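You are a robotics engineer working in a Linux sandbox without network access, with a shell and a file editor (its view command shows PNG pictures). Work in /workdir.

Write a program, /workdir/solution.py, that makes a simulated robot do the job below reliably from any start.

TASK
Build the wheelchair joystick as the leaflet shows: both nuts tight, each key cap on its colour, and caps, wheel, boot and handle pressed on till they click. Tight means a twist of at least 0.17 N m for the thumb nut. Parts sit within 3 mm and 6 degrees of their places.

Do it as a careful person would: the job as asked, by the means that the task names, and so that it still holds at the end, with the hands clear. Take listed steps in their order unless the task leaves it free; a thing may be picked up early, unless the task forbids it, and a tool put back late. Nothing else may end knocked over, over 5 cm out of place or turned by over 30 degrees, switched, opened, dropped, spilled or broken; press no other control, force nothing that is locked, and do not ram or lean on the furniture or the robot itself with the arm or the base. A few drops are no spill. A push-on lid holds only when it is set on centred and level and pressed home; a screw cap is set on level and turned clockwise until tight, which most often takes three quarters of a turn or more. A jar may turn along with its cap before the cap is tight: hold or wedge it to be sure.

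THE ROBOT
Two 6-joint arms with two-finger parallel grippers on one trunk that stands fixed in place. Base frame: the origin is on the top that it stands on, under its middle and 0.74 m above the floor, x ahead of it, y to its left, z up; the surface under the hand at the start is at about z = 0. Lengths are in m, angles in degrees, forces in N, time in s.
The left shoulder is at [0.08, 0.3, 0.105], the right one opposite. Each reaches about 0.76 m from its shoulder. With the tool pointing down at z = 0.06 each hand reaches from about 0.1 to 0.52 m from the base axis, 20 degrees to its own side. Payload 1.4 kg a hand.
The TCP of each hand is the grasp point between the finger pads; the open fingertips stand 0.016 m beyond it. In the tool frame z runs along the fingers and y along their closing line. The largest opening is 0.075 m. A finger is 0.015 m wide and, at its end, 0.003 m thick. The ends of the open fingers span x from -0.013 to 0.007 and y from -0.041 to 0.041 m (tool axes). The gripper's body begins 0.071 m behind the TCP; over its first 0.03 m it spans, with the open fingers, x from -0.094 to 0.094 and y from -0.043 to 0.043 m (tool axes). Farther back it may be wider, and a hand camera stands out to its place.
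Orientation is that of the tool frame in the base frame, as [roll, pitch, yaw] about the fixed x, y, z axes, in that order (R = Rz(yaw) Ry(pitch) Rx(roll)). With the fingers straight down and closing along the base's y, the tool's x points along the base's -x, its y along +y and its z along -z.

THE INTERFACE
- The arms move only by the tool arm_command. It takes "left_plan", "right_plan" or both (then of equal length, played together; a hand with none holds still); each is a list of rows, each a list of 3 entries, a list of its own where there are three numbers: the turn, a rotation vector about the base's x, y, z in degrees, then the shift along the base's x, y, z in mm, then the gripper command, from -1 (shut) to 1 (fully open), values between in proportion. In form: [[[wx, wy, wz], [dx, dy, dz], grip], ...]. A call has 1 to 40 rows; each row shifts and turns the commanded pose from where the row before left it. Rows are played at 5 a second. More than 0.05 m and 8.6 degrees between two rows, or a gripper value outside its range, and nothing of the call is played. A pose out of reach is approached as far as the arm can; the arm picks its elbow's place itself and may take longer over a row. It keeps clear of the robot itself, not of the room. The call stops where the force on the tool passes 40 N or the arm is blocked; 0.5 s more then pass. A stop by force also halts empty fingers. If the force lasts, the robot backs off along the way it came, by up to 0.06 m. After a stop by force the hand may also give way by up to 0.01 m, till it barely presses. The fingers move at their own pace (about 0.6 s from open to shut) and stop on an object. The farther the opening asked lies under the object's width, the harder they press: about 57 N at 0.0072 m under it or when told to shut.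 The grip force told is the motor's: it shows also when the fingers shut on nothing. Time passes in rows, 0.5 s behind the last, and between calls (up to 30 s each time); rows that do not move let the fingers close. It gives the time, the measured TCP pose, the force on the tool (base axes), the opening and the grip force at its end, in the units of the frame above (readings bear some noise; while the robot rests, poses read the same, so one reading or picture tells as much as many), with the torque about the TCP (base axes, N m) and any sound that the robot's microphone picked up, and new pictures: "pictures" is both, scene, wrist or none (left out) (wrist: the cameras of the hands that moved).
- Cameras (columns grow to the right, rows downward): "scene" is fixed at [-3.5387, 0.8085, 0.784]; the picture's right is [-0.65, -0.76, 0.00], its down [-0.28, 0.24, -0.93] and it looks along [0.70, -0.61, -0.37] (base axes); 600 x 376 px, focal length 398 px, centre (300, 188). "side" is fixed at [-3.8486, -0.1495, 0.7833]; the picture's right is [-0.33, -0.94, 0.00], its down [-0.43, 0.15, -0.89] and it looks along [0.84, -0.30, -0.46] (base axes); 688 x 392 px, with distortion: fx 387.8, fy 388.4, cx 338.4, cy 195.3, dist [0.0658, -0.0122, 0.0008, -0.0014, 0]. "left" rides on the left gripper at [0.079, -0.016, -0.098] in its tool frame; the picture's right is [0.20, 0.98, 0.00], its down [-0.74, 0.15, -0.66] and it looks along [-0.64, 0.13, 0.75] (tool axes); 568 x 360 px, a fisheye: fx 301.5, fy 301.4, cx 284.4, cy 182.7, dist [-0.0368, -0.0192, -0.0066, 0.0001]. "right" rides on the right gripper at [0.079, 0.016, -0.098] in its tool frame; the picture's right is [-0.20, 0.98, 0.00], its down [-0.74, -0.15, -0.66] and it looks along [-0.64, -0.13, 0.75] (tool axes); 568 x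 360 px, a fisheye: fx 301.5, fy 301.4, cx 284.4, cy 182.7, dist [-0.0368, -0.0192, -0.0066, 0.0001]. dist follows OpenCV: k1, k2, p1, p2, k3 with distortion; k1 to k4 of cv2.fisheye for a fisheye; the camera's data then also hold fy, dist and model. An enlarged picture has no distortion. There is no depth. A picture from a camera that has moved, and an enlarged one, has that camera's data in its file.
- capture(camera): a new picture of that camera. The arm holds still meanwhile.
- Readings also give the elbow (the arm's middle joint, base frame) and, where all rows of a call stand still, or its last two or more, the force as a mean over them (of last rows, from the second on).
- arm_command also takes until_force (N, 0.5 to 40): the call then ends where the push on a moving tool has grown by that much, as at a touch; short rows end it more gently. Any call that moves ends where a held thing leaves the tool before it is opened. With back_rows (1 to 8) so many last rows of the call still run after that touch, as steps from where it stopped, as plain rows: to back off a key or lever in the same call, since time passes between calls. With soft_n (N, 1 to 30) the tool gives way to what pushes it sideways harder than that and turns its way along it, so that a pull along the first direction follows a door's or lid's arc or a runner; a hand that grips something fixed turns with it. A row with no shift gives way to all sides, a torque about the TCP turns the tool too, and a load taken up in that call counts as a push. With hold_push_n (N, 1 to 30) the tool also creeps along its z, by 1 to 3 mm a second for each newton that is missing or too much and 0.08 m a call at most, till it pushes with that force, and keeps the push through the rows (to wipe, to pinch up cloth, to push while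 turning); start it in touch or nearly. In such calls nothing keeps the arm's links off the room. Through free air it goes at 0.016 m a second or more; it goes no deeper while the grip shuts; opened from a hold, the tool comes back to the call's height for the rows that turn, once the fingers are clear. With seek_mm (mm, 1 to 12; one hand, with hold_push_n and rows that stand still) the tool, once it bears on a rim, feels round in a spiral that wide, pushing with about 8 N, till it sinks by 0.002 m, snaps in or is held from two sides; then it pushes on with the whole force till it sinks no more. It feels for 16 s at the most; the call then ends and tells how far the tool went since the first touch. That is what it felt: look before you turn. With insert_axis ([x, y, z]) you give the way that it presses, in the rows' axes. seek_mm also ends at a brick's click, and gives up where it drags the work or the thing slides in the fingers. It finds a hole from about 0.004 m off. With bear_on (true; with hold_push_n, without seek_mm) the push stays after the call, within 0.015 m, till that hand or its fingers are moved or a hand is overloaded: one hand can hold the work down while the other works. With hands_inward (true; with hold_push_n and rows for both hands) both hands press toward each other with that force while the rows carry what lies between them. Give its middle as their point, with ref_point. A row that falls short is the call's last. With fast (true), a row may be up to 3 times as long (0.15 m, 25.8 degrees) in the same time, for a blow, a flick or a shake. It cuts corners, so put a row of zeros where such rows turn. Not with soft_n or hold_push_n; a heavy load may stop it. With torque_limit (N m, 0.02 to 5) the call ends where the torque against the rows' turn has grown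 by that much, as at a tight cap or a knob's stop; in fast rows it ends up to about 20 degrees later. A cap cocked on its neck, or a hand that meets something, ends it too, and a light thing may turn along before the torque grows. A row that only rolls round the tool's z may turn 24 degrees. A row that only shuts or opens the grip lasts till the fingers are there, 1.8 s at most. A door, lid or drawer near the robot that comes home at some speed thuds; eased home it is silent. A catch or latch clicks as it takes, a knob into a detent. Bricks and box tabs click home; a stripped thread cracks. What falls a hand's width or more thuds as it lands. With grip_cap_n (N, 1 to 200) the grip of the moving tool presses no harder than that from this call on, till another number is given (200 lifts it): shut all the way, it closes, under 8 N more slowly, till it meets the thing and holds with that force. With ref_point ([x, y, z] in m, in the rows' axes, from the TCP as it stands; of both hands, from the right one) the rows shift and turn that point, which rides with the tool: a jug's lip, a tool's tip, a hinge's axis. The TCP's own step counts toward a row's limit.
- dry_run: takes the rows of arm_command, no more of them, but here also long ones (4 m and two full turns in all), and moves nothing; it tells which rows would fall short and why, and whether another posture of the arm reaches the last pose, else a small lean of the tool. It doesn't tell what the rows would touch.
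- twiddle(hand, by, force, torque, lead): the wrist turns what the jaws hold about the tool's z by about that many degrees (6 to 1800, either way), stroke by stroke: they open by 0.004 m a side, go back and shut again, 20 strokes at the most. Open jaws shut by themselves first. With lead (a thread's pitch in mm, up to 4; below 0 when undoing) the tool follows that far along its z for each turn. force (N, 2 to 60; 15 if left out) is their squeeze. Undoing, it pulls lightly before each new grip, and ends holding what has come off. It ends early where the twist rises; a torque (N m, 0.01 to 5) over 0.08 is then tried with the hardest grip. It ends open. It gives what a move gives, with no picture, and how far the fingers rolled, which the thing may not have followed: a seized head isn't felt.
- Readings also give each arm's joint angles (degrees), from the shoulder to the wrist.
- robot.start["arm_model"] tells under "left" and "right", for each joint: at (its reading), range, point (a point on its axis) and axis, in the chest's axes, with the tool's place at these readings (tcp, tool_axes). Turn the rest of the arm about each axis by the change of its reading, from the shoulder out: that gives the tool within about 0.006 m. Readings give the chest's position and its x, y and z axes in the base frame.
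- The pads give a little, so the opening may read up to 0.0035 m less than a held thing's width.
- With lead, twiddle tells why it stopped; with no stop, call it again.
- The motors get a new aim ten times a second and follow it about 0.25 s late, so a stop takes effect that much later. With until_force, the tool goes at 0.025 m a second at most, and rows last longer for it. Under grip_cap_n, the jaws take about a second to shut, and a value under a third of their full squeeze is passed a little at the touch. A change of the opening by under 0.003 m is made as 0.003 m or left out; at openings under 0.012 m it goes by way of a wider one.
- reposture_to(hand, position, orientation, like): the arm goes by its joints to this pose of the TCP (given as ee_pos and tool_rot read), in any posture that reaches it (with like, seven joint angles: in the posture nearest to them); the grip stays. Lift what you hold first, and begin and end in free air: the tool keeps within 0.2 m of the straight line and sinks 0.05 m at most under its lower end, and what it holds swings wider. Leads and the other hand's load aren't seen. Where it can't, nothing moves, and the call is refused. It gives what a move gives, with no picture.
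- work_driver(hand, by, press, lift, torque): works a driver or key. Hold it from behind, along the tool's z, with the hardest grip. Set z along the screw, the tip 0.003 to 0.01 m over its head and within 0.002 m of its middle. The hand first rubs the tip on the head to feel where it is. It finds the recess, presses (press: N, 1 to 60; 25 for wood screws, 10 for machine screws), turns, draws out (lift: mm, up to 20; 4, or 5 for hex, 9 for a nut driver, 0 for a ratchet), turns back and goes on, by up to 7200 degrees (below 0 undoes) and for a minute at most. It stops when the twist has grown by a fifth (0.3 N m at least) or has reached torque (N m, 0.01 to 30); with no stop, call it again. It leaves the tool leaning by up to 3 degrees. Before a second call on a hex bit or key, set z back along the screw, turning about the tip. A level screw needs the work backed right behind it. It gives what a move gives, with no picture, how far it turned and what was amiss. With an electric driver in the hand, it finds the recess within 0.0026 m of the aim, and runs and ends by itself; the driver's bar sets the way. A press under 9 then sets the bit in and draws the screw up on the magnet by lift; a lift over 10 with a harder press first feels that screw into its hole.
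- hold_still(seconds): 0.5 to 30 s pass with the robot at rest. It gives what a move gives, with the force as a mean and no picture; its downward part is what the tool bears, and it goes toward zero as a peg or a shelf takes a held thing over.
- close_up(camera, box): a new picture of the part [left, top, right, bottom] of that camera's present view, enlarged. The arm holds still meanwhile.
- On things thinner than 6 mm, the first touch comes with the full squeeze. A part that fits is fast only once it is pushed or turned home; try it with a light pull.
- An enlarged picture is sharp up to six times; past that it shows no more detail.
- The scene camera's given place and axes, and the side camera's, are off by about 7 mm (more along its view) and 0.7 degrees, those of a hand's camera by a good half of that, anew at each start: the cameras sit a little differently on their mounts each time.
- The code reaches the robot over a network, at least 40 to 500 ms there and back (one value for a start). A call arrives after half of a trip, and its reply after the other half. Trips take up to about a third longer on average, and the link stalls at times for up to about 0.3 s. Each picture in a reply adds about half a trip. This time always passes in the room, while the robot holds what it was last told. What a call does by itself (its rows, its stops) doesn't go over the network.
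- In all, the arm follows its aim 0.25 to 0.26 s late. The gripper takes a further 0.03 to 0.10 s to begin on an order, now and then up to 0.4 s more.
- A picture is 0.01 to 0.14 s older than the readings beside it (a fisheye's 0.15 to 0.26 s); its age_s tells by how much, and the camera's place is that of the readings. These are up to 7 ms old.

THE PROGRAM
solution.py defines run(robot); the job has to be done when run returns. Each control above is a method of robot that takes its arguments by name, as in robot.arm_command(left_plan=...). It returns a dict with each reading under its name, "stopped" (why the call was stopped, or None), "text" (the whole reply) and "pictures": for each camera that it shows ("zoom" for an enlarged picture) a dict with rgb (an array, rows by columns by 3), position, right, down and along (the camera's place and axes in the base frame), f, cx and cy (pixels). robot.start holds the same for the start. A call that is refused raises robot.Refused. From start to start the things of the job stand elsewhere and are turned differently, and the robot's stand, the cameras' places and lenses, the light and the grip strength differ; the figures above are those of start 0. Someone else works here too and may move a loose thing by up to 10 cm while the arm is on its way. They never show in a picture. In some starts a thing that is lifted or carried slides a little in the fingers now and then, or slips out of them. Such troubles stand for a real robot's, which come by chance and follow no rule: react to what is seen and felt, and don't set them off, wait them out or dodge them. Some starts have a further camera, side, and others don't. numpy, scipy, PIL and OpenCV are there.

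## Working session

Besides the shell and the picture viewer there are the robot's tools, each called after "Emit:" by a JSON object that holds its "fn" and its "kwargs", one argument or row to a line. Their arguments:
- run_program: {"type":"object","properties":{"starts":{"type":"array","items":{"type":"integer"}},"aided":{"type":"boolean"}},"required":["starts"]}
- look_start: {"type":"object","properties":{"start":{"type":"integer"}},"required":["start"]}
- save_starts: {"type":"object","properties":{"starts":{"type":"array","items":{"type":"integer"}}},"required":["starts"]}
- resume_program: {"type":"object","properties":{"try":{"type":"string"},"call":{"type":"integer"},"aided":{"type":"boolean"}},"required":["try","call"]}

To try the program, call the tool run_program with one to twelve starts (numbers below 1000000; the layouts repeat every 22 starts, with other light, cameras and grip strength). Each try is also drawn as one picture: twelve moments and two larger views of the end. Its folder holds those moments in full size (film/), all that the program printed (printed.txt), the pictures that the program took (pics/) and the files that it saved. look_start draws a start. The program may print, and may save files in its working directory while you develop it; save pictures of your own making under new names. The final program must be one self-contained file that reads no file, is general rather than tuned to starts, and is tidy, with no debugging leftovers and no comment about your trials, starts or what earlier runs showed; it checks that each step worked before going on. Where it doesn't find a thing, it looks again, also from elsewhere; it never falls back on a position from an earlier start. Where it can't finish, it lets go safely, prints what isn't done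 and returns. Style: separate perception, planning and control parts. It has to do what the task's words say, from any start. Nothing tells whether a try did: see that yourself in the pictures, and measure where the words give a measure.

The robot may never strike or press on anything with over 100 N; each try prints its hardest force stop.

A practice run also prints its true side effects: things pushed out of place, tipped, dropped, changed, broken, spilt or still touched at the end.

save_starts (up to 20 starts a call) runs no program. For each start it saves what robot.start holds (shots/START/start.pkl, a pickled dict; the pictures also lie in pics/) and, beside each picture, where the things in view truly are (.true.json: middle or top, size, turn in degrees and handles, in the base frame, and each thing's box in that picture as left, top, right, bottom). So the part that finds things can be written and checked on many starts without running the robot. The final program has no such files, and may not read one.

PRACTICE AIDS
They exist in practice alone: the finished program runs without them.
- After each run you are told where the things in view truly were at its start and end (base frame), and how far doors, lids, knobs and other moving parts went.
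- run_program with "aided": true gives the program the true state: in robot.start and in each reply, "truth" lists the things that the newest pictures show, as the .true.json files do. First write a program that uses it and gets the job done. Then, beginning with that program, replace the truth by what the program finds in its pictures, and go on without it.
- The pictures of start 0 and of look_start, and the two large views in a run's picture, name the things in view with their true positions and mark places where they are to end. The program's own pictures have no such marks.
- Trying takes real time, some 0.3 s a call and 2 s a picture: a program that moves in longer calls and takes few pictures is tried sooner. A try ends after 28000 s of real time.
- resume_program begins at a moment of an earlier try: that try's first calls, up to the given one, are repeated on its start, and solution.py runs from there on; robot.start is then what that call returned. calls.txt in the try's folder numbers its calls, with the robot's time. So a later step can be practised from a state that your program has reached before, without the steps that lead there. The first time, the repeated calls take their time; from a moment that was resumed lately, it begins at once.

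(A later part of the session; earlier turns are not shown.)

```bash
cd /workdir && cat src/h_handling.py
```

```text
# ======================================================================================================================
# Control: looking round, taking things and setting them down
# ======================================================================================================================

VIEWS = [(0.29, 0.135, 8, 0, 80), (0.16, 0.22, 25, 15, 0), (0.17, 0.14, 5, 0, 35),
         (0.28, 0.135, 8, 0, -80), (0.16, 0.22, 25, -15, 0), (0.17, 0.14, 5, 0, -35)]
FAR_VIEWS = [(0.42, 0.115, 15, 0, 40), (0.37, 0.115, 0, 0, -80), (0.46, 0.12, 28, 0, 85), (0.42, 0.115, 15, 0, -95)]
FAR_BEARINGS = np.linspace(10, 80, 8)
INNER_BEARINGS = np.linspace(0, 100, 11)
OUTER_BEARINGS = {"right": np.linspace(-15, -90, 6), "left": (-15, -30, -45)}
MARGIN = 15 * MM


class Hands:
    """Both arms at work on the table."""

    def __init__(self, robot):
        self.right, self.left = self.arms = Arm(robot, "right"), Arm(robot, "left")
        self.world = World(self.arms)

    def travel(self, arm, goal, margin=MARGIN):
        path = next((path for path in routes(self.world, arm, goal, margin) if arm.can_follow(path)), None)
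        if path is None:
            raise Setback("there is no free way for the hand")
        if arm.follow(path, 0.6 if arm.held else 1.0):
            reached = np.abs(np.array(path) - arm.angles).max(1).argmin()
            arm.follow(path[reached::-1][:5], 0.5)
            raise Setback("the hand was stopped on its way")

    def free_stances(self, arm, stances, margin):
        for goal in stances:
            angles = reach(arm, goal)
            if angles is not None and clearance(self.world, arm, angles, arm.outline_points()) >= margin:
                yield goal

    def park(self, arm):
        if not arm.parked:
            stances = [stance(arm, bearing, 0.15, 0.16, 10) for bearing in (-25, -15, -5, 5, 15)]
            self.travel(arm, next(self.free_stances(arm, stances, MARGIN), stances[-1]))
            arm.parked = True

    def make_way_for(self, arm):
        self.park(self.left if arm is self.right else self.right)

    def look_round(self, arm, bearings, views=VIEWS, margin=MARGIN):
        """Pictures from many postures along a ring round the arm's base."""
        pictures = []
        for bearing, (radius, *rest) in zip(bearings, itertools.cycle(views)):
            stances = [stance(arm, bearing, radius - shorter, *rest) for shorter in (0, 0.04, 0.08, 0.14)]
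            for goal in itertools.islice(self.free_stances(arm, stances, margin), 1):
                with contextlib.suppress(Setback):
                    self.travel(arm, goal, margin)
                    pictures.append(arm.snap())
        return pictures

    def calibrate_arms(self):
        """Each arm looks over the middle first, and swings outward only as far as it has seen the table go."""
        world, pictures = self.world, []
        self.right.slide(stance(self.right, 0, 0.25, 0.14, 5), 0.6)
        for arm, margin in ((self.right, MARGIN), (self.left, 40 * MM)):
            escape = way_out(world, arm, margin)
            if escape:
                arm.follow(escape, 0.5)
            own = self.look_round(arm, INNER_BEARINGS, VIEWS, margin)
            learn_hand(arm.calibration, own)
            pictures += own
            world.leaflet = find_leaflet(calibrate(pictures))
            self.park(arm)
        world.learn_table(Chart(pictures, world.fixtures))
        for arm in self.arms:
            pictures += self.look_round(arm, OUTER_BEARINGS[arm.name])
            self.park(arm)
        return pictures

    def survey(self):
        """Calibrates both arms and finds the leaflet, the parts and the bare table."""
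        world, pictures = self.world, self.calibrate_arms()
        world.leaflet = find_leaflet(calibrate(pictures))
        chart, missing = Chart(pictures, world.fixtures), []
        for kind in PARTS:
            thing = find(chart, RESTING[kind], world.things)
            (world.things if thing else missing).append(thing or Thing(kind, shift(0.3), lost=True))
        self.refine(pictures)
        for arm in self.arms:
            pictures += self.look_round(arm, FAR_BEARINGS, FAR_VIEWS)
            self.park(arm)
        self.refine(pictures)
        world.learn_table(Chart(pictures, world.fixtures))
        world.things += missing
        log("found", [(thing.kind.name, thing.pose[:3, 3] / MM, thing.lost) for thing in world.things])  # DEBUG

    def refine(self, pictures):
        """Calibrates again with the parts as marks of known height, and fits the parts anew."""
        world, before = self.world, [picture.camera for picture in pictures]
        world.leaflet = find_leaflet(calibrate(pictures, anchors_of(world.things, pictures)))
        for thing in world.things:
            for view in best_views(pictures, thing.pose, thing.kind, 1):
                thing.pose = view.camera @ inverse(before[pictures.index(view)]) @ thing.pose
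            rest_on_table(thing, pictures, world.bodies(thing))

    def look_near(self, arm, frame):
        """Pictures of the table round a place."""
        self.make_way_for(arm)
        arm.opening = arm.opening if arm.held else OPEN
        bearing = np.clip(-np.sign(arm.linkage.base[1]) * polar(arm, frame)[0], -80, 85)
        return self.look_round(arm, bearing + np.array([20, 5, 10, -20, -5, -10]))

    def review(self, pictures):
        """Checks that the loose things in these pictures are still where they were."""
        for thing in self.world.loose:
            if len(best_views(pictures, thing.pose, thing.kind, 3)) == 3 and all(thing is not arm.held for arm in self.arms):
                fit = verify(pictures, thing.kind, thing.pose, self.world.bodies(thing))
                log("   review", thing.kind.name, step_between(thing.pose, fit.pose) / U, fit.support, fit.weakest)  # DEBUG
                thing.lost = not fit.good(0.35) or distance(fit.pose, thing.pose) > 4 * MM

    def views_for(self, thing):
        """More and more pictures: first round where a thing was, then all over the table with both cameras."""
        yield []
        nearer = min(self.arms, key=lambda arm: polar(arm, thing.pose)[1] - (0.1 if arm is self.right else 0))
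        yield self.look_near(nearer, thing.pose)
        for arm in self.arms:
            self.make_way_for(arm)
            yield self.look_round(arm, [*INNER_BEARINGS, *OUTER_BEARINGS[arm.name]])
            yield self.look_round(arm, FAR_BEARINGS, FAR_VIEWS)

    def search(self, thing, pictures):
        """Looks for a lost thing, beginning with the given pictures."""
        world, group = self.world, self.world.group(thing)
        kinds = [merged(group)] if len(group) > 1 else RESTING[thing.kind.upright]
        held = [arm.held for arm in self.arms]
        known = [other for other in world.built + world.loose if other not in group + held]
        for more in self.views_for(thing):
            pictures += more
            found = find(Chart(pictures, world.fixtures), kinds, known) if pictures else None
            if found:
                rest_on_table(found, pictures, [other.body for other in known])
                world.move(thing, found.pose)
                thing.kind, thing.lost = thing.kind if thing.built else found.kind, False
                log("FOUND", thing.kind.name, thing.pose[:3, 3] / MM, yaw_of(thing.pose))  # DEBUG
                return
        raise Setback(f"the {thing.kind.upright.name} is nowhere to be seen")

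    def look_at(self, arm, thing, picture=None):
        """Measures anew where a thing stands. If it is not there, it counts as lost, with all that is built on it."""
        picture = picture or arm.snap(apply(thing.pose, thing.kind.box))
        group, others = self.world.group(thing), self.world.bodies(thing, arm.held)
        fit = follow_up(picture, thing.kind, shift(z=-group[0].pose[2, 3]) @ thing.pose, others)
        log("   look", thing.kind.name, step_between(thing.pose, fit.pose) / U, fit.support, fit.weakest, fit.length / MM, "z", fit.pose[2, 3] / MM); show(picture, thing.kind.pieces, fit)  # DEBUG
        if not fit.good():
            group[0].lost = True
            raise Setback(f"the {thing.kind.name} is not where it was")
        self.world.move(thing, fit.pose)
        if thing.kind is CASE and len(group) == 1:
            turned = refit(picture, CASE, fit.pose @ about("z", 180), others, (0.3, 0.3, 1, 1, 1, 1))
            log("   turned", (turned.merit - fit.merit) / MM)  # DEBUG
            if turned.merit > fit.merit + 20 * MM:
                thing.pose = turned.pose
                raise Setback("the case stands the other way round")

    def check_hold(self, arm, picture=None):
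        """Measures how the held part sits in the fingers."""
        picture = picture or arm.snap(apply(arm.load, arm.held.kind.box))
        fit = refit_in_hand(picture, arm.held.kind, arm.hold, self.world.bodies(*self.world.group(arm.held)))
        show(picture, arm.held.kind.pieces, Fit(picture.tool @ fit.pose))  # DEBUG
        if fit.good(0.35):
            arm.hold = fit.pose
            picture.load = arm.held.kind.pieces, arm.hold

    def close_on(self, thing, grasp):
        """Brings the open fingers, which are close by, round a thing and shuts them."""
        arm = grasp.arm
        if arm.settle(levelled(thing.pose) @ grasp.tool, 1.0 * MM) > 3 * MM:
            raise Setback(f"something keeps the fingers from the {thing.kind.name}")
        planned = inverse(grasp.tool)
        hold = nudge(planned, step_between(planned, inverse(arm.tool) @ levelled(thing.pose)) * (0, 1, 0, 1, 0, 1))
        arm.shut(grasp.grip.force)
        if not 0.55 * grasp.grip.width < arm.width < grasp.grip.width + 3 * MM:
            arm.open(grasp.opening)
            raise Setback(f"the fingers did not close on the {thing.kind.name}")
        arm.held, arm.hold = thing, hold

    def approach(self, thing, grasp):
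        """Takes the open hand to just over a thing."""
        self.make_way_for(grasp.arm)
        grasp.arm.opening = grasp.opening
        self.travel(grasp.arm, above(levelled(thing.pose) @ grasp.tool, grasp.rise))

    def descend(self, thing, grasp):
        for rise in (grasp.rise - 8 * MM, 7 * MM):
            grasp.arm.guide(above(levelled(thing.pose) @ grasp.tool, rise))

    def take(self, thing, grasp):
        log("TAKE", thing.kind.name, thing.pose[:3, 3] / MM, grasp.arm.name, grasp.yaw, grasp.lean, grasp.opening / MM)  # DEBUG
        self.approach(thing, grasp)
        self.look_at(grasp.arm, thing)
        self.descend(thing, grasp)
        self.close_on(thing, grasp)
        self.check_hold(grasp.arm)
        grasp.arm.lift(28 * MM)

    def put(self, grasp, place):
        """Sets the held thing down on the table."""
        arm, thing = grasp.arm, grasp.arm.held
        log("PUT", thing.kind.name, place[:3, 3] / MM, yaw_of(place))  # DEBUG
        self.travel(arm, shift(z=25 * MM) @ place @ inverse(arm.hold))
        self.check_hold(arm)
        goal = place @ inverse(arm.hold)
        arm.settle(shift(z=7 * MM) @ goal, 3 * MM, 4 * MM)
        arm.slide(shift(z=goal[2, 3] - arm.tool[2, 3] - 2.5 * MM) @ arm.aimed, 0.15)
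        log("   down", (arm.tool[2, 3] - goal[2, 3]) / MM)  # DEBUG
        if arm.tool[2, 3] > goal[2, 3] + 5 * MM:
            raise Setback(f"something lies under the {thing.kind.name}")
        self.world.move(thing, flat_pose(*arm.load[:2, 3], yaw_of(arm.load)))
        arm.open(grasp.opening)
        arm.lift(grasp.rise)
        self.look_at(arm, thing)

    def carry(self, thing, kind, places, allows=None):
        """Moves a thing to one of the rated places and stands it there as the given kind. Tells whether it could."""
        for grasp, setting, place in transfers(self.world, thing, kind, places, allows):
            if self.can_take(thing, grasp):
                self.take(thing, grasp)
                if kind is not thing.kind:
                    thing.kind, grasp.arm.hold = kind, grasp.arm.hold @ thing.kind.rest
                self.put(setting, place)
                return True
        return False

    def can_take(self, thing, grasp):
        """Asks the robot whether a grasp keeps clear of the robot itself."""
        self.make_way_for(grasp.arm)
        tool, arm = levelled(thing.pose) @ grasp.tool, grasp.arm
        path = [reach(arm, goal, 0.0) for goal in (raised(arm, above(tool, grasp.rise)), above(tool, grasp.rise), tool)]
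        arm.opening = grasp.opening
        return all(angles is not None for angles in path) and arm.can_follow(
            list(np.linspace(arm.aim_angles, path[0], 20)) + path)

    def make_room(self, thing):
        """Moves another part aside: one that keeps a thing from being taken, or else one from the middle."""
        world = self.world
        blocker = None if grasps_for(world, thing, self.arms) else blocker_of(world, thing)
        centre = thing.pose if blocker else shift(0.27, -0.1)
        for other in [blocker] if blocker else sorted(world.loose, key=lambda other: distance(other.pose, centre)):
            least = max(distance(other.pose, centre) + 0.03, 0.15)
            places = [entry for entry in spots(world, self.right, other, other.kind) if distance(entry[1], centre) > least]
            if other is not thing and self.carry(other, other.kind, places):
                return
        raise Setback(f"the {thing.kind.upright.name} cannot be brought within reach")

    def set_aside(self, arm):
        """Puts down whatever the hand holds, at a free place close by."""
        thing = arm.held
        thing.pose = thing.pose if thing.built else levelled(arm.load)
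        grasp = Grasp(arm, thing.kind, thing.kind.grips[0], 0, 0)
        grasp.tool = inverse(arm.hold)
        place = best_place(self.world, thing, grasp, spots(self.world, arm, thing, thing.kind))[1]
        if place is None:
            raise Setback(f"there is no room for the {thing.kind.name}")
        self.put(grasp, place)

    def back_off(self):
        """Lifts the hands from where they were at work. A part that is in its seat stays there."""
        for arm in (arm for arm in self.arms if not arm.parked):
            if arm.opening == 0 and (not arm.held or arm.held.built and arm.held.kind is not CASE):
                arm.open(arm.width + 10 * MM)
            arm.lift(0.06)

    def recover(self, look):
        """Finds what is lost and puts down what is held; after a setback it first looks where it happened."""
        pictures = []
        if look:
            self.back_off()
            arm = self.right if self.left.parked else self.left
            pictures = self.look_near(arm, arm.tool)
            self.review(pictures)
        for thing in (thing for thing in self.world.things if thing.lost):
            self.search(thing, pictures)
        for arm in (arm for arm in self.arms if arm.held):
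            self.set_aside(arm)
```

```bash
cd /workdir && cat src/b_models.py src/e_world.py
```

```text
# ======================================================================================================================
# Part models. Colours are relative to the table top's.
# ======================================================================================================================

TABLE = np.ones(3)
DARK = np.array([0.27, 0.30, 0.36])
BLACK = np.array([0.21, 0.22, 0.26])
SHELL = np.array([0.32, 0.36, 0.46])
PANEL = np.array([0.72, 0.80, 0.99])
PALE = np.array([0.95, 1.03, 1.24])
STEEL = np.array([1.05, 1.12, 1.32])
BRASS = np.array([0.85, 0.66, 0.20])
BLUE = np.array([0.28, 0.52, 1.10])
ORANGE = np.array([1.15, 0.63, 0.25])
RED = np.array([0.88, 0.28, 0.29])
YELLOW = np.array([1.10, 0.98, 0.26])
GREEN = np.array([0.30, 0.68, 0.40])
LACQUER = np.array([0.22, 0.50, 0.32])
OPEN = 75 * MM
FULL_GRIP = 200


@functools.lru_cache(maxsize=40)
def hand_model(opening):
    """The fingers and the gripper's body in the tool frame, for an opening in millimetres."""
    def level(z, back, front_thickness, back_thickness):
        face = 1.33 * (16 - z) / 50
        return [(back, face, z), (6, face, z), (6, front_thickness, z), (back, back_thickness, z)]

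    tip = level(15.7, -5.3, 1.9, 1.5) + [(5.4, 1.6, 16)] + level(14.7, -6.3, 2.7, 2.5)
    levels = [tip, level(-10, -29.8, 7, 4.5), level(-25, -44, 13.3, 8), level(-46, -68, 22.7, 12),
              level(-72, -94, 24, 20)]
    pieces = [Piece([(x, side * (y + opening / 2), z) for x, y, z in levels[k] + levels[k + 1]], DARK, k < 3)
              for side in (-1, 1) for k in range(4)]
    return pieces + [Piece(block(104, 88, -130, -66, x=-42), DARK, False)]


def hand_points(opening):
    """Points along the hand's lower edges and under its body and camera, for checking clearance."""
    levels = np.array([(16, -6, 3), (-10, -30, 7), (-25, -44, 13.5), (-46, -68, 23), (-68, -94, 24)])
    heights = np.arange(16, -69, -6.0)
    back, thickness = (np.interp(-heights, -levels[:, 0], levels[:, k]) for k in (1, 2))
    fingers = [(x, side * (opening / MM / 2 + y), z) for z, b, t in zip(heights, back, thickness)
               for x, y in ((6, 0), (6, t), (b, 0), (b, 0.7 * t), (b / 2 + 3, t)) for side in (-1, 1)]
    body = itertools.product(np.linspace(-94, 12, 9), np.linspace(-56, 56, 9), (-70,))
    camera = itertools.product(np.linspace(30, 100, 6), np.linspace(-38, 38, 7), (-72,))
    return np.array(fingers + list(body) + list(camera)) * MM


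class Grip:
    """Where the fingers take a part, in millimetres: their tips' height, the width, and the hand's possible yaws."""

    def __init__(self, tips, width, yaws, x=0.0, y=0.0, force=FULL_GRIP):
        self.tips = np.array([x, y, tips]) * MM
        self.width, self.yaws, self.force = width * MM, yaws, force

    def tool(self, yaw, lean=0.0):
        """The tool's pose in the part's frame. It leans about the closing line, toward the fins if positive."""
        rise = 6 * MM * (np.cos(lean * DEG) + abs(np.sin(lean * DEG)))
        return pose(self.tips + (0, 0, rise)) @ about("z", yaw) @ about("y", -lean) @ DOWN @ shift(z=-10 * MM)


class Kind:
    """A kind of part. Its frame lies in the middle of its underside.

    period is the yaw after which it repeats, and level the height in millimetres at which it is looked for.
    """

    def __init__(self, name, pieces, period, grips, level):
        self.name, self.pieces, self.period, self.grips, self.level = name, pieces, period, grips, level * MM
        self.corners = np.concatenate([piece.points for piece in pieces])
        self.low, self.high = self.corners.min(0), self.corners.max(0)
        self.long = self.high[0] > 0.06
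        self.upright, self.rest = self, np.eye(4)
        self.box = np.array(list(itertools.product(*zip(self.low, self.high))))
        self.skin = np.array(list(itertools.product(
            *(np.linspace(a, b, 2 + int((b - a) / (12 * MM))) for a, b in zip(self.low[:2], self.high[:2])),
            (self.low[2], self.high[2]))))


def tipped(kind, rest, grips, level):
    """A kind as it lies on its side; rest is the upright kind's frame in the new one."""
    pieces = [Piece(apply(rest, piece.points) / MM, piece.colour, piece.traced) for piece in kind.pieces]
    result = Kind("lying " + kind.name, pieces, 360, grips, level)
    result.upright, result.rest = kind, rest
    return result


def disc(radius, z, x=0.0, y=0.0):
    return lathe([(radius, z - 0.02), (radius, z)], x, y)


def peg(radius, bottom, top, chamfer, x=0.0, y=0.0):
    return lathe([(radius, bottom), (radius, top - chamfer), (radius - chamfer, top)], x, y)


ANY_YAW = tuple(range(0, 360, 15))
STUDS = (-76.9, 76.9)
KEYS = {"green": (GREEN, -18), "yellow": (YELLOW, 0), "red": (RED, 18)}

CASE_SHELL = np.array(slab(180, 56, 7.9, [(3.1, 0), (0.4, 2.8), (0, 33.2), (0.75, 34)]))

CASE = Kind("case", [
    Piece(CASE_SHELL[CASE_SHELL[:, 2] < 3], DARK),
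    *(Piece(CASE_SHELL[CASE_SHELL[:, 0] * side > 0], DARK) for side in (-1, 1)),
    *(Piece(CASE_SHELL[CASE_SHELL[:, 1] * side > 24.5], DARK) for side in (-1, 1)),
    *(Piece(lathe([(6.5, 3), (6.5, 34)], x, sides=12), DARK, False) for x in STUDS),
    Piece([(-90 - z, y, x + 17.5) for x, y, z in lathe([(4.8, -1), (4.8, 11.8)], sides=16)], BLACK),
    *(Piece(peg(3, 34.5, 55, 0.8, x), STEEL) for x in STUDS),
], 360, [Grip(12, 56, (0, 180), x) for x in (0, -25, 25, -45, 45)], 15)

BOARD = Kind("circuit board", [
    Piece(block(58, 42, 0, 1.6), LACQUER),
    Piece(slab(17.8, 17.8, 0.7, [(0, 1.6), (0, 19.2), (0.5, 19.7)], y=-1.9), BLACK),
    *(Piece(peg(3.4, 1.6, 10.7, 0.4, x, -12), STEEL) for x in (-21, 21)),
    *(Piece(disc(2.6, 1.65, x, 13), 0.7 * TABLE, False) for x in (-21, 21)),
], 360, [Grip(7, 18, (0, 180), y=-2), Grip(12.5, 18, (90, 270), y=-2)], 2)

UNIT = Kind("stick unit", [
    Piece(slab(32, 32, 0.6, [(0, 0), (0, 22.8), (0.4, 23.2)]), BLUE),
    Piece(lathe([(11, 23.2), (10.2, 25.2), (8.2, 27), (5, 28.2)]), BLACK),
    Piece(peg(5, 28.2, 85.6, 1), np.array([0.95, 0.98, 1.08])),
], 90, [Grip(58, 10, ANY_YAW)], 15)

COVER = Kind("cover", [
    Piece(slab(180, 56, 8.1, [(0, 0), (0, 9.3), (0.6, 9.9)]), SHELL),
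    Piece(block(64, 52, 9.9, 9.95, x=-30), PANEL),
    *(Piece(disc(8.3, 10, -12, y), colour) for colour, y in KEYS.values()),
    *(Piece(peg(3, 10, 15.8, 1, -12, y), PALE) for _, y in KEYS.values()),
    Piece(peg(3, 10, 18.8, 1.3, -43), PANEL),
    Piece(lathe([(16.3, 9.9), (16.3, 15)], 30), SHELL),
], 360, [Grip(2.5, 56, (0, 180), x) for x in (0, -20, 20, -40, 40)], 9)

NUT = Kind("thumb nut", [
    Piece(lathe([(10.3, 3.4), (10.8, 3.9), (10.8, 12.5), (10.3, 13)]), BRASS),
    Piece(disc(3.27, 13.05), np.array([0.4, 0.2, 0.05])),
    Piece(lathe([(7, 0), (7, 3.4)]), 0.6 * BRASS, False),
], 0, [Grip(4, 21.5, ANY_YAW)], 9)

CAPS = {name: Kind(name + " cap", [Piece(lathe([(6.8, 0), (7.1, 0.3), (7.1, 10.9), (5.9, 12.2)]), colour)], 0,
                   [Grip(4, 14, ANY_YAW)], 9) for name, (colour, _) in KEYS.items()}

WHEEL = Kind("speed wheel", [
    Piece(lathe([(10.8, 0), (10.8, 14.7), (10.4, 15.1)]), np.array([0.64, 0.68, 0.8])),
    Piece(lathe([(10.4, 15.1), (9.5, 16)]), np.array([1.06, 1.15, 1.39])),
], 0, [Grip(4.5, 21.5, ANY_YAW)], 15)

BOOT = Kind("rubber boot", [
    Piece(lathe([(20.5, 0), (20.5, 8.4), (16, 11)]), BLACK),
    Piece(lathe([(16.3, 10.5), (18.4, 12.6), (13.4, 15.2)]), BLACK),
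    Piece(lathe([(13.5, 15), (15.5, 17), (10.5, 19.7)]), BLACK),
    Piece(lathe([(10, 20), (11.9, 22), (6.3, 26)]), BLACK),
], 0, [Grip(3.5, 41, ANY_YAW, force=10)], 9)

HANDLE = Kind("handle", [
    Piece(lathe([(10.2, 0), (10, 16)]), ORANGE),
    Piece(lathe([(10, 16), (15, 29), (16, 39), (12.6, 46.7), (5.6, 50)]), ORANGE),
], 0, [Grip(27, 32, ANY_YAW)], 15)
LYING_HANDLE = tipped(HANDLE, shift(z=14.5 * MM) @ about("y", 79.5) @ shift(z=-25 * MM), [Grip(8, 32, (0, 180), 12)], 15)

PARTS = [COVER, CASE, BOARD, UNIT, HANDLE, BOOT, NUT, NUT, WHEEL, *CAPS.values()]

RESTING = {kind: [kind] for kind in (CASE, BOARD, UNIT, COVER, NUT, WHEEL, BOOT, *CAPS.values())}
RESTING[HANDLE] = [LYING_HANDLE, HANDLE]


class Step:
    """A step of the leaflet: a part, the part that bears it, its seat there, and how it is made fast.

    heights, in millimetres over the seat: where the part is clear of all, where its fit begins, and where it rests.
    The hand takes the given yaw in the host's frame. A spigot is a pin, in the seat's frame, that the part goes over.
    """

    def __init__(self, kind, host, seat, heights, fastening=None, yaw=0, spigot=None):
        self.kind, self.host, self.fastening, self.yaw, self.spigot = kind, host, fastening, yaw, spigot
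        self.seat = pose(np.array(seat) * MM)
        self.clear, self.mouth, self.rest = np.array(heights) * MM
        self.aside = 65 * MM if kind.long else kind.high[1] + 13 * MM if spigot else 0.0


def stick_over(seat):
    return UNIT, [Piece(peg(5, 36 - seat, 55.6 - seat, 1), UNIT.pieces[-1].colour)]


STEPS = [
    Step(BOARD, CASE, (-31, 0, 8), (47, 7, 0)),
    Step(UNIT, CASE, (30, 0, 4), (51, 8, 0)),
    Step(COVER, CASE, (0, 0, 34), (56, 21, 0)),
    *(Step(NUT, COVER, (x, 0, 9.9), (14, 11, 5.5), "screw", spigot=(CASE, [Piece(peg(3, 0, 11.1, 0.8), STEEL)]))
      for x in STUDS),
    *(Step(CAPS[name], COVER, (-12, y, 9.9), (13, 6, 1), "press", 90) for name, (_, y) in KEYS.items()),
    Step(WHEEL, COVER, (-43, 0, 9.9), (16, 9, 1.5), "press"),
    Step(BOOT, COVER, (30, 0, 9.9), (46, 22, 5), "press", spigot=stick_over(9.9)),
    Step(HANDLE, COVER, (30, 0, 37), (19, 19, 2), "press", spigot=stick_over(37)),
]

LEAFLET_WIDTH, LEAFLET_LEAN = 0.42, 26.8


WALL_GAP = 20 * MM


class World:
    """What is known of the table top."""

    def __init__(self, arms):
        self.arms, self.things = arms, []
        post = [Piece(lathe([(55, 0), (55, 600)], sides=12), DARK, False)]
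        self.mast = (post, np.eye(4))
        self.pedestals = {arm.name: ([Piece(lathe([(38, 0), (50, 85), (50, 125), (35, 160)], sides=12), DARK, False)],
                                     shift(*arm.linkage.base[:2])) for arm in arms}
        self.leaflet = []
        self.places = self.bare = None
        self.edges = np.array([(1.0, 0.0, -2.0)])

    @property
    def fixtures(self):
        return [self.mast, *self.pedestals.values(), *self.leaflet]

    @property
    def built(self):
        return sorted((thing for thing in self.things if thing.built), key=lambda thing: thing.kind is not CASE)

    @property
    def loose(self):
        return [thing for thing in self.things if not thing.built and not thing.lost]

    def bodies(self, *but):
        return [thing.body for thing in self.built + self.loose if thing not in but]

    def part(self, kind):
        return next(thing for thing in self.things if thing.kind.upright is kind)

    def group(self, thing):
        """What moves along with a thing."""
        return self.built if thing.built else [thing]

    def move(self, thing, frame):
        change = frame @ inverse(thing.pose)
        for moved in self.group(thing):
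            moved.pose = frame if moved is thing else change @ moved.pose

    def obstacles(self, arm, ignore=()):
        """The parts that an arm may meet, and the other hand; that is parked before this one moves."""
        others = [(hand_model(round(OPEN / MM)), other.tool) for other in self.arms if other is not arm and other.parked]
        return others + self.bodies(*(self.group(arm.held) if arm.held else ()), *ignore)

    def footprint(self, thing, margin=0.0):
        return thing.covers(np.dstack([self.places, np.full(self.places.shape[:2], thing.middle[2])]), margin)

    def learn_table(self, chart):
        """Notes where the table top is bare but for the parts, and the edges beyond which there may be a wall."""
        bare, seen = chart.bare()
        self.places = chart.places
        for thing in self.built + self.loose:
            bare |= self.footprint(thing, 6 * MM + 0.7 * min(thing.kind.high[2], 0.04)) & seen
        broad = cv2.morphologyEx(cv2.medianBlur(bare.astype(np.uint8), 5), cv2.MORPH_OPEN, np.ones((9, 9)))
        patch = cv2.connectedComponents(broad)[1]
        self.bare = patch == 1 + np.bincount(patch.ravel())[1:].argmax()
        edges = ConvexHull(self.places[self.bare]).equations
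        self.edges = edges[edges[:, 0] > -0.5]

    def wall_gap(self, points):
        return WALL_GAP - (points[:, :2] @ self.edges[:, :2].T + self.edges[:, 2]).max()

    def free_space(self, ignore=()):
        """A function that tells how far points on the table are from anything on it and from its edge."""
        free = self.bare.copy()
        for thing in self.built + self.loose:
            if thing not in ignore:
                free &= ~self.footprint(thing)
        room = cv2.distanceTransform(np.pad(free, 1).astype(np.uint8), cv2.DIST_L2, 5) * CELL

        def room_at(points):
            cells = np.clip((points[..., :2] - self.places[0, 0]) / CELL + 1.5, 0, np.array(room.shape) - 1).astype(int)
            return room[cells[..., 0], cells[..., 1]]

        return room_at


def find_leaflet(landmarks):
    """The leaning leaflet, as a wedge that surely holds it, from the landmarks printed on it."""
    points = landmarks[(landmarks[:, 2] > 0.015) & (landmarks[:, 2] < 0.28) & (landmarks[:, 0] > 0.1)
                       & (np.linalg.norm(landmarks[:, :2], axis=1) < 1.0)]
    lean, best = np.tan(LEAFLET_LEAN * DEG), (12, None)
    for yaw in np.arange(0, 360, 0.5):
        local = apply(about("z", -yaw), points)
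        depth = local[:, 1] - lean * local[:, 2]
        together = np.abs(depth - depth[:, None]) < 6 * MM
        count = (together & (depth > 0.1)).sum(1)
        if len(points) and count.max() > best[0]:
            on = together[count.argmax()]
            best = count.max(), (yaw, np.median(depth[on]), np.sort(local[on, 0]))
    if best[1] is None:
        return []
    yaw, depth, sideways = best[1]
    middle = np.median(sideways)
    sideways = sideways[np.abs(sideways - middle) < 0.75 * LEAFLET_WIDTH]
    low, high = sideways[1] - 0.01, sideways[-2] + 0.01
    ends = np.array([min(low, high - LEAFLET_WIDTH), max(high, low + LEAFLET_WIDTH)]) / MM
    wedge = Piece([(x, y, z) for x in ends for y, z in ((-3, 0), (133, 268), (196, 0))], PALE, False)
    return [([wedge], about("z", yaw) @ shift(y=depth))]
```

```bash
cd /workdir && cat src/e_finding.py src/g_control.py
```

```text
# ======================================================================================================================
# Perception: finding the parts
# ======================================================================================================================

CELL = 2.5 * MM
WORK_AREA = np.array([(-0.06, -0.92), (0.76, 0.74)])


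class Thing:
    """A part on the table. It is built once it is in its seat, and lost while its place is not known."""

    def __init__(self, kind, frame, lost=False):
        self.kind, self.pose, self.built, self.lost = kind, frame, kind is CASE, lost

    def lose(self, frame):
        """Notes that the thing got away near a pose. The case takes along what is built on it."""
        self.lost = True
        if self.kind is not CASE:
            self.pose, self.built = frame, False

    @property
    def body(self):
        return self.kind.pieces, self.pose

    @property
    def middle(self):
        return apply(self.pose, (self.kind.low + self.kind.high) / 2)

    def covers(self, points, margin=0.0):
        """Which points lie in the thing's box, widened by a margin."""
        local = apply(inverse(self.pose), points)
        return np.all((local > self.kind.low - margin) & (local < self.kind.high + margin), axis=-1)


class Chart:
    """The table as a set of pictures shows it, drawn from above on a grid."""

    def __init__(self, pictures, blinds, area=WORK_AREA):
        self.pictures, self.low = pictures, area[0]
        self.places = np.stack(np.meshgrid(*(np.arange(a, b, CELL) for a, b in area.T), indexing="ij"), axis=-1)
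        self.clear = [self.clear_view(picture, blinds) for picture in pictures]
        self.levels = {}

    @staticmethod
    def clear_view(picture, blinds):
        """A coarse mask of the pixels that show neither the hand nor one of the blinds."""
        grid = np.mgrid[2:picture.size[0]:4, 2:picture.size[1]:4].T
        pixels = grid.reshape(-1, 2)
        depth = first_hits(picture.riders + blinds, picture.camera[:3, 3], picture.rays(pixels))[0]
        mask = (np.isinf(depth) & picture.inside(pixels, 0)).reshape(grid.shape[:2]).astype(np.uint8)
        return cv2.erode(mask, np.ones((3, 3))) > 0

    def samples(self, height):
        """For each picture: the cells that it shows at a height, their pixels, and how much they count."""
        places = np.c_[self.places.reshape(-1, 2), np.full(self.places[..., 0].size, height)]
        for picture, clear in zip(self.pictures, self.clear):
            eye = picture.camera[:3, 3]
            squares = np.sum((places - eye) ** 2, axis=1)
            cells = np.flatnonzero(squares < (2.3 * (eye[2] - height)) ** 2)
            pixels = picture.pixels(places[cells])
            keep = picture.inside(pixels)
            cells, pixels = cells[keep], pixels[keep].round().astype(int)
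            keep = clear[tuple(np.minimum(pixels[:, ::-1] // 4, np.array(clear.shape) - 1).T)]
            yield picture, cells[keep], tuple(pixels[keep, ::-1].T), (0.06 / squares[cells[keep]]) ** 2

    def level(self, height):
        """Each cell's mean colour at a height; cells that no picture shows look like bare table."""
        if height not in self.levels:
            total, weight = np.zeros((self.places[..., 0].size, 3)), np.full((self.places[..., 0].size, 1), 1e-6)
            for picture, cells, pixels, weights in self.samples(height):
                total[cells] += (picture.colours[pixels] - OPPONENT @ TABLE) * weights[:, None]
                weight[cells, 0] += weights
            self.levels[height] = (total / weight).reshape(*self.places.shape[:2], 3).astype(np.float32)
        return self.levels[height]

    def bare(self):
        """Which cells were seen as bare table, and which were seen at all."""
        votes, views = np.zeros((2, self.places[..., 0].size))
        for picture, cells, pixels, _ in self.samples(0.0):
            votes[cells] += picture.table_top()[pixels]
            views[cells] += 1
        return (votes > 0.3 * views).reshape(self.places.shape[:2]), (views > 0).reshape(self.places.shape[:2])

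    def candidates(self, kind, count):
        """The poses at which the chart looks most like a part, each with its likeness."""
        stride = 2 if kind.high[0] > 0.015 else 1
        image = cv2.blur(self.level(kind.level), (stride, stride))[::stride, ::stride]
        layers = cv2.split(image)
        energy = sum(layer ** 2 for layer in layers)
        best, best_yaw = np.full(energy.shape, -9.0), np.zeros(energy.shape)
        colours, weights = top_view(kind, stride * CELL)
        for yaw in np.arange(0, max(kind.period, 1), 7.5 if kind.long else 18):
            spin = cv2.getRotationMatrix2D((len(weights) // 2,) * 2, float(yaw), 1)
            pattern, mask = (cv2.warpAffine(layer, spin, weights.shape) for layer in (colours, weights))
            mask /= mask.sum()
            pattern -= np.tensordot(mask, pattern, 2)
            shared = sum(cv2.filter2D(layer, -1, pattern[..., c] * mask) for c, layer in enumerate(layers))
            variance = cv2.filter2D(energy, -1, mask) - sum(cv2.filter2D(layer, -1, mask) ** 2 for layer in layers)
            likeness = (2 * shared - variance) / np.sum(pattern ** 2 * mask[..., None])
            best_yaw[likeness > best] = yaw
            best = np.maximum(best, likeness)
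        peaks = np.argwhere((best == cv2.dilate(best, np.ones((9, 9)))) & (best > 0.15))
        peaks = sorted(map(tuple, peaks), key=lambda peak: -best[peak])[:count]
        return [(flat_pose(*self.places[::stride, ::stride][peak], best_yaw[peak]), best[peak]) for peak in peaks]


@functools.lru_cache(maxsize=None)
def top_view(kind, cell):
    """A part's colours from above as they differ from the table's, and weights for it and for a ring round it."""
    half = int(np.linalg.norm(kind.corners[:, :2], axis=1).max() / cell) + 8
    side = (np.arange(4 * (2 * half + 1)) - 1.5 - 4 * half) * cell / 4
    places = np.stack(np.meshgrid(side, side, [0], indexing="ij"), axis=-1).reshape(-1, 3)
    pieces = [piece for piece in kind.pieces if piece.points[:, 2].min() < kind.level + 8 * MM]
    eye = np.array([0, 0, 5.0])
    depth, colours, _ = first_hits([(pieces, np.eye(4))], eye, unit(places - eye))
    layers = np.c_[(colours - TABLE) @ OPPONENT.T, np.isfinite(depth)].astype(np.float32)
    layers = cv2.resize(layers.reshape(len(side), len(side), 4), (2 * half + 1,) * 2, interpolation=cv2.INTER_AREA)
    inside = layers[..., 3]
    gap = 1 + int(kind.level / (7 * MM))
    outer, inner = (cv2.dilate(inside, cv2.getStructuringElement(cv2.MORPH_ELLIPSE, (2 * k + 1,) * 2))
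                    for k in (gap + 3, gap))
    return cv2.GaussianBlur(layers[..., :3], (0, 0), 0.8), inside + (outer - inner) * inside.sum() / (outer - inner).sum()


def best_views(pictures, frame, kind, count):
    """The nearest pictures that show a part."""
    points = apply(frame, np.r_[kind.box * 0.6, [(kind.low + kind.high) / 2]])
    rated = []
    for picture in pictures:
        eye = picture.camera[:3, 3]
        seen = picture.inside(picture.pixels(points), 6)
        seen &= np.isinf(first_hits(picture.riders, eye, unit(points - eye))[0])
        if seen.mean() > 0.5 and np.linalg.norm(points[-1] - eye) < 0.6:
            rated.append((np.linalg.norm(points[-1] - eye) / seen.mean(), picture))
    return [picture for _, picture in sorted(rated, key=lambda entry: entry[0])[:count]]


def verify(pictures, kind, frame, others):
    """Fits a part near a rough pose, and turned end for end if that may be so."""
    views = best_views(pictures, frame, kind, 5)
    starts = [frame, nudge(frame, (0, 0, np.pi, 0, 0, 0))] if kind.period == 360 else [frame]
    searches = np.array([16, 12, 9, 6, 4, 3, 2, 1.5][0 if kind.high[2] > 0.03 else 3:]) * MM
    fits = [fit_outline(views, kind.pieces, start, (0.5, 0.5, 8, 8, 8, 3), others, searches) for start in starts]
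    return max(fits, key=lambda fit: fit.length)


def find(chart, kinds, known):
    """The best supported sighting of a part, in any of its ways to rest, that is none of the known things."""
    best = (0.9, None)
    for kind in kinds:
        for frame, likeness in chart.candidates(kind, 6):
            if likeness + 0.9 <= best[0] or any(thing.covers((*frame[:2, 3], thing.middle[2])) for thing in known):
                continue
            fit = verify(chart.pictures, kind, frame, [thing.body for thing in known])
            log("   candidate", kind.name, frame[:3, 3] / MM, likeness, fit.support, fit.length / MM, fit.pose[2, 3] / MM)  # DEBUG
            if fit.good(0.35) and likeness + fit.support > best[0]:
                best = likeness + fit.support, Thing(kind, fit.pose)
    return best[1]


def refit(picture, kind, frame, others, spread):
    """Fits a part that stands level within a millimetre or two of a pose."""
    return fit_outline([picture], kind.pieces, levelled(frame), spread, others + picture.riders,
                       np.array([2, 1, 0.6]) * MM)


def follow_up(picture, kind, frame, others):
    """Fits a part that may have shifted by some millimetres. Its height is let go last; only a long part shows it."""
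    rough = fit_outline([picture], kind.pieces, levelled(frame), (0.03, 0.03, 3, 4, 4, 0.03), others + picture.riders,
                        np.array([6, 4, 2]) * MM)
    return fit_outline([picture], kind.pieces, rough.pose, (0.3, 0.3, 2, 2, 2, 1.0 if kind.long else 0.3),
                       others + picture.riders, np.array([1.2, 1, 0.6]) * MM)


def refit_in_hand(picture, kind, hold, others):
    """A held part's pose in the tool's frame: close to where it was, unless it has clearly slid between the pads."""
    def fitted(start, spread, searches):
        fit = fit_outline([picture], kind.pieces, picture.tool @ start, spread, others + [picture.hand],
                          np.array(searches) * MM, picture.tool)
        fit.pose = inverse(picture.tool) @ fit.pose
        return fit

    firm = fitted(hold, (0.2, 0.4, 0.4, 0.8, 0.3, 0.8 if kind.long else 0.3), (2, 1, 0.6))
    starts = [shift(x * MM, 0, z * MM) @ about("y", pitch) @ hold
              for x, z, pitch in ((0, 0, 0), (-4, 0, 0), (4, 0, 0), (0, 5, 0), (0, 0, -8), (0, 0, 8))]
    slid = max((fitted(start, (0.2, 5, 0.4, 4, 0.3, 4), (5, 3, 2, 1, 0.6)) for start in starts),
               key=lambda fit: fit.support)
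    log("   in hand", kind.name, "firm", step_between(hold, firm.pose) / U, firm.support, "slid", step_between(hold, slid.pose) / U, slid.support)  # DEBUG
    return slid if slid.support > firm.support + 0.15 else firm


def find_spigot(picture, pieces, seat, others):
    """The seat's pose as the pin on it shows it."""
    fit = fit_outline([picture], pieces, seat, (0.01, 0.01, 0.01, 1.2, 1.2, 0.1), others + picture.riders,
                      np.array([2.5, 1.5, 1, 0.6]) * MM)
    log("   spigot", step_between(seat, fit.pose)[3:] / MM, fit.support, fit.weakest, fit.length / MM); show(picture, pieces, fit)  # DEBUG
    return fit.pose if fit.good(0.5, 8 * MM) else seat


def merged(things):
    """One kind made of several things as they stand, in the frame of the first."""
    pieces = [Piece(apply(inverse(things[0].pose) @ thing.pose, piece.points) / MM, piece.colour, piece.traced)
              for thing in things for piece in thing.kind.pieces]
    return Kind("joystick", pieces, 360, [], 43 if any(thing.kind is COVER for thing in things) else 15)


def rest_on_table(thing, pictures, others):
    """Fits a thing again now that the table's height is known well."""
    views = best_views(pictures, thing.pose, thing.kind, 6)
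    place = thing.pose[:3, 3]
    if views:
        place = views[0].on_level(views[0].pixels(place), 0.0)[0]
    thing.pose = fit_outline(views, thing.kind.pieces, flat_pose(*place[:2], yaw_of(thing.pose)),
                             (0.05, 0.05, 5, 4, 4, 0.3), others, np.array([4, 3, 2, 1.5]) * MM).pose


def anchors_of(things, pictures):
    """Points of known height on the parts, with the ray to them in every picture that shows them well."""
    anchors = []
    for thing in things:
        kind, others = thing.kind, [other.body for other in things if other is not thing]
        ends = (-0.06, 0.06) if kind.long else (0.0,)
        marks = np.array([(x, 0, kind.level) for x in ends])
        rays = [[] for _ in marks]
        for picture in best_views(pictures, thing.pose, kind, 12):
            fit = fit_outline([picture], kind.pieces, thing.pose, (0.2, 0.2, 0.3, 1.5, 1.5, 0.5), others,
                              np.array([2, 1.5, 1]) * MM)
            for mark, own in zip(apply(fit.pose, marks), rays):
                if fit.good(0.7, 25 * MM) and picture.inside(picture.pixels(mark), 12)[0]:
                    own.append((pictures.index(picture), unit(apply(inverse(picture.camera), mark))))
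        anchors += [((*mark[:2], kind.level), own) for mark, own in zip(apply(thing.pose, marks), rays) if len(own) > 1]
    return anchors


# ======================================================================================================================
# Control: moving one arm
# ======================================================================================================================

class Arm:
    """One arm with its gripper and camera. Poses given to it and read from it are true ones, not the motors'."""

    def __init__(self, robot, name):
        self.robot, self.name, self.reply = robot, name, robot.start
        self.linkage = Linkage(robot.start["arm_model"][name], np.array(robot.start["chest position"]))
        self.lens = Picture(robot.start["pictures"][name])
        self.calibration = Calibration(self.linkage, inverse(self.told) @ self.lens.told)
        self.aim, self.opening, self.pushed = self.told, OPEN, 0.0
        self.held = self.hold = None
        self.parked, self.sounds = False, ""

    def read(self, what):
        return np.array(self.reply[f"{self.name}_{what}"], float)

    @property
    def told(self):
        return pose(self.read("ee_pos"), Rotation.from_euler("xyz", self.read("tool_rot"), degrees=True).as_matrix())

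    @property
    def width(self):
        return max(float(self.read("width")), 0.0)

    @property
    def angles(self):
        return self.linkage.angles(self.told)

    @property
    def tool(self):
        return self.calibration.true_tool(self.angles)

    @property
    def aim_angles(self):
        return self.linkage.angles(self.aim)

    @property
    def aimed(self):
        return self.calibration.true_tool(self.aim_angles)

    @property
    def load(self):
        """Where the held part is."""
        return self.tool @ self.hold

    def outline_points(self):
        points = hand_points(max(self.width, self.opening))
        return np.r_[points, apply(self.hold, self.held.kind.skin)] if self.held else points

    def note(self, reply):
        """Keeps a reply's readings. Tells why the move ended early, if it did."""
        self.reply, self.parked = reply, False
        self.sounds += str(reply.get("heard", ""))
        log(self.name, "reply", note(self))  # DEBUG
        trouble = reply["stopped"] or next((key for key in reply if "out of reach" in key), None)
        if trouble:
            self.aim, self.pushed = self.told, 0.0
        if self.held and self.width < 0.4 * self.held.kind.grips[0].width:
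            thing, self.held = self.held, None
            thing.lose(self.load)
            raise Setback(f"the {thing.kind.name} slipped out of the fingers")
        return trouble

    def rows(self, aims):
        steps = (step_between(a, b) for a, b in zip([self.aim, *aims], aims))
        return [[(step[:3] / DEG).tolist(), (step[3:] / MM).tolist(), 2 * self.opening / OPEN - 1] for step in steps]

    def can_follow(self, path):
        """Asks the robot whether a path of motor angles keeps clear of the robot itself."""
        picks = np.unique(np.linspace(0, len(path) - 1, 30).round().astype(int))
        reply = self.robot.dry_run(**{f"{self.name}_plan": self.rows([self.linkage.tool(path[k]) for k in picks])})
        log("dry", reply["text"][:200])  # DEBUG
        return "would fall short" not in reply["text"]

    def play(self, aims, **options):
        """Plays one row for each motor pose."""
        for first in range(0, len(aims), 40):
            reply = self.robot.arm_command(**{f"{self.name}_plan": self.rows(aims[first:first + 40])}, **options)
            self.aim = aims[first:first + 40][-1]
            trouble = self.note(reply)
            if trouble:
                return trouble
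        return None

    def follow(self, path, pace=1.0, rest=3):
        """Follows a path of motor angles, starting and ending gently, then rests for some rows."""
        path = np.array([self.aim_angles] + list(path))
        tools = [self.linkage.tool(angles) for angles in path]
        steps = np.array([step_between(a, b) for a, b in zip(tools, tools[1:])])
        lengths = np.maximum(np.linalg.norm(steps[:, 3:], axis=1) / 0.03, np.linalg.norm(steps[:, :3], axis=1) / 0.12)
        marks = np.r_[0, np.cumsum(lengths / pace + 1e-9)]
        ramp = [0.25, 0.5, 0.75] if marks[-1] > 2 else []
        rows = np.r_[ramp, np.ones(int(np.ceil(max(marks[-1] - 2 * sum(ramp), 0)))), ramp[::-1]]
        times = np.cumsum(rows) / rows.sum() * marks[-1]
        aims = [self.linkage.tool(np.array([np.interp(t, marks, column) for column in path.T])) for t in times]
        return self.play(aims + aims[-1:] * rest)

    def slide(self, goal, pace=0.35):
        """Moves the tool's aim in a straight line."""
        path = straight(self, self.aimed, goal)
        if path is None:
            raise Setback("a straight move is out of reach")
        if self.follow(path, pace):
            raise Setback("the hand was stopped")

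    def guide(self, goal):
        """Moves the tool by what it lacks to a pose, which makes up for how it trails its aim."""
        self.slide(nudge(self.aimed, step_between(self.tool, goal)))

    def settle(self, goal, sideways, upward=1.5 * MM):
        """Brings the tool to a pose, judged at the fingertips or under the held part. Tells how much too high it is."""
        points = apply(self.hold, self.held.kind.box[::2]) if self.held else np.array([(0, 0, 16 * MM)])
        self.guide(goal)
        for left in range(5, -1, -1):
            miss = apply(goal, points) - apply(self.tool, points)
            log("   miss", miss.mean(0) / MM, np.linalg.norm(miss[:, :2], axis=1).max() / MM)  # DEBUG
            there = np.linalg.norm(miss[:, :2], axis=1).max() < sideways and abs(miss[:, 2].mean()) < upward
            if there or not left or self.tool[2, 3] - self.aimed[2, 3] > 8 * MM:
                return -miss[:, 2].mean()
            self.slide(nudge(self.aimed, np.r_[0, 0, step_between(self.tool, goal)[2], miss.mean(0)]))

    def lift(self, rise):
        """Draws the hand up and back along its fingers; at the end of its reach it also draws in."""
        inward = unit((self.linkage.base - self.aimed[:3, 3]) * (1, 1, 0))
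        rise = np.clip(TRAVEL_HEIGHT - self.aimed[2, 3], 0, rise)
        goals = (pose(inward * drawn) @ above(self.aimed, rise) for drawn in np.arange(0, 0.08, 0.005))
        self.slide(next((goal for goal in goals if straight(self, self.aimed, goal)), self.aimed))

    def push(self, angles, force, rest=2):
        """Ramps to a straight downward push with the arm in a posture."""
        count = 1 + int(max((force - self.pushed) / 4, (self.pushed - force) / 8))
        aims = [self.linkage.tool(self.calibration.pushing(angles, level))
                for level in np.linspace(self.pushed, force, count + 1)[1:]]
        self.pushed = force
        return self.play(aims + aims[-1:] * rest)

    def twist(self, path, torque):
        """Follows a path under the present push till the twist rises. Tells whether it did."""
        aims = [self.linkage.tool(self.calibration.pushing(angles, self.pushed)) for angles in path]
        return self.play(aims + aims[-1:] * 2, torque_limit=torque)

    def ease(self, path):
        """Takes the push off, at the posture of a path that the arm has got to."""
        self.push(min(path, key=lambda angles: abs(angles[5] - self.angles[5])), 0, 1)

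    def shut(self, force=FULL_GRIP):
        self.opening = 0.0
        self.play([self.aim] * 2, grip_cap_n=force)

    def open(self, opening):
        """Lets go of what is held, and opens the fingers."""
        self.held, self.opening = None, min(opening, OPEN)
        self.play([self.aim] * 2, grip_cap_n=FULL_GRIP)

    def snap(self, points=None):
        """A picture from the hand's camera: the whole view, or enlarged round some points."""
        box = None
        if points is not None:
            self.lens.camera = self.tool @ self.calibration.mount
            pixels = np.clip(self.lens.pixels(points), 0, self.lens.size)
            low, high = pixels.min(0) - 20, pixels.max(0) + 20
            side = max((high - low).max(), 90)
            if side < 300:
                corner = np.clip((low + high - side) / 2, 0, self.lens.size - side - 1)
                box = [int(value) for value in np.r_[corner, corner + side]]
        if box is None:
            picture = Picture(self.robot.capture(camera=self.name)["pictures"][self.name])
        else:
            picture = Picture(self.robot.close_up(camera=self.name, box=box)["pictures"]["zoom"])
        picture.calibration, picture.opening, picture.told_tool = self.calibration, self.width, self.told
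        picture.load = (self.held.kind.pieces, self.hold) if self.held else None
        self.calibration.place(picture)
        if self.calibration.table_colour is not None:
            weigh_light(picture)
        return picture
```

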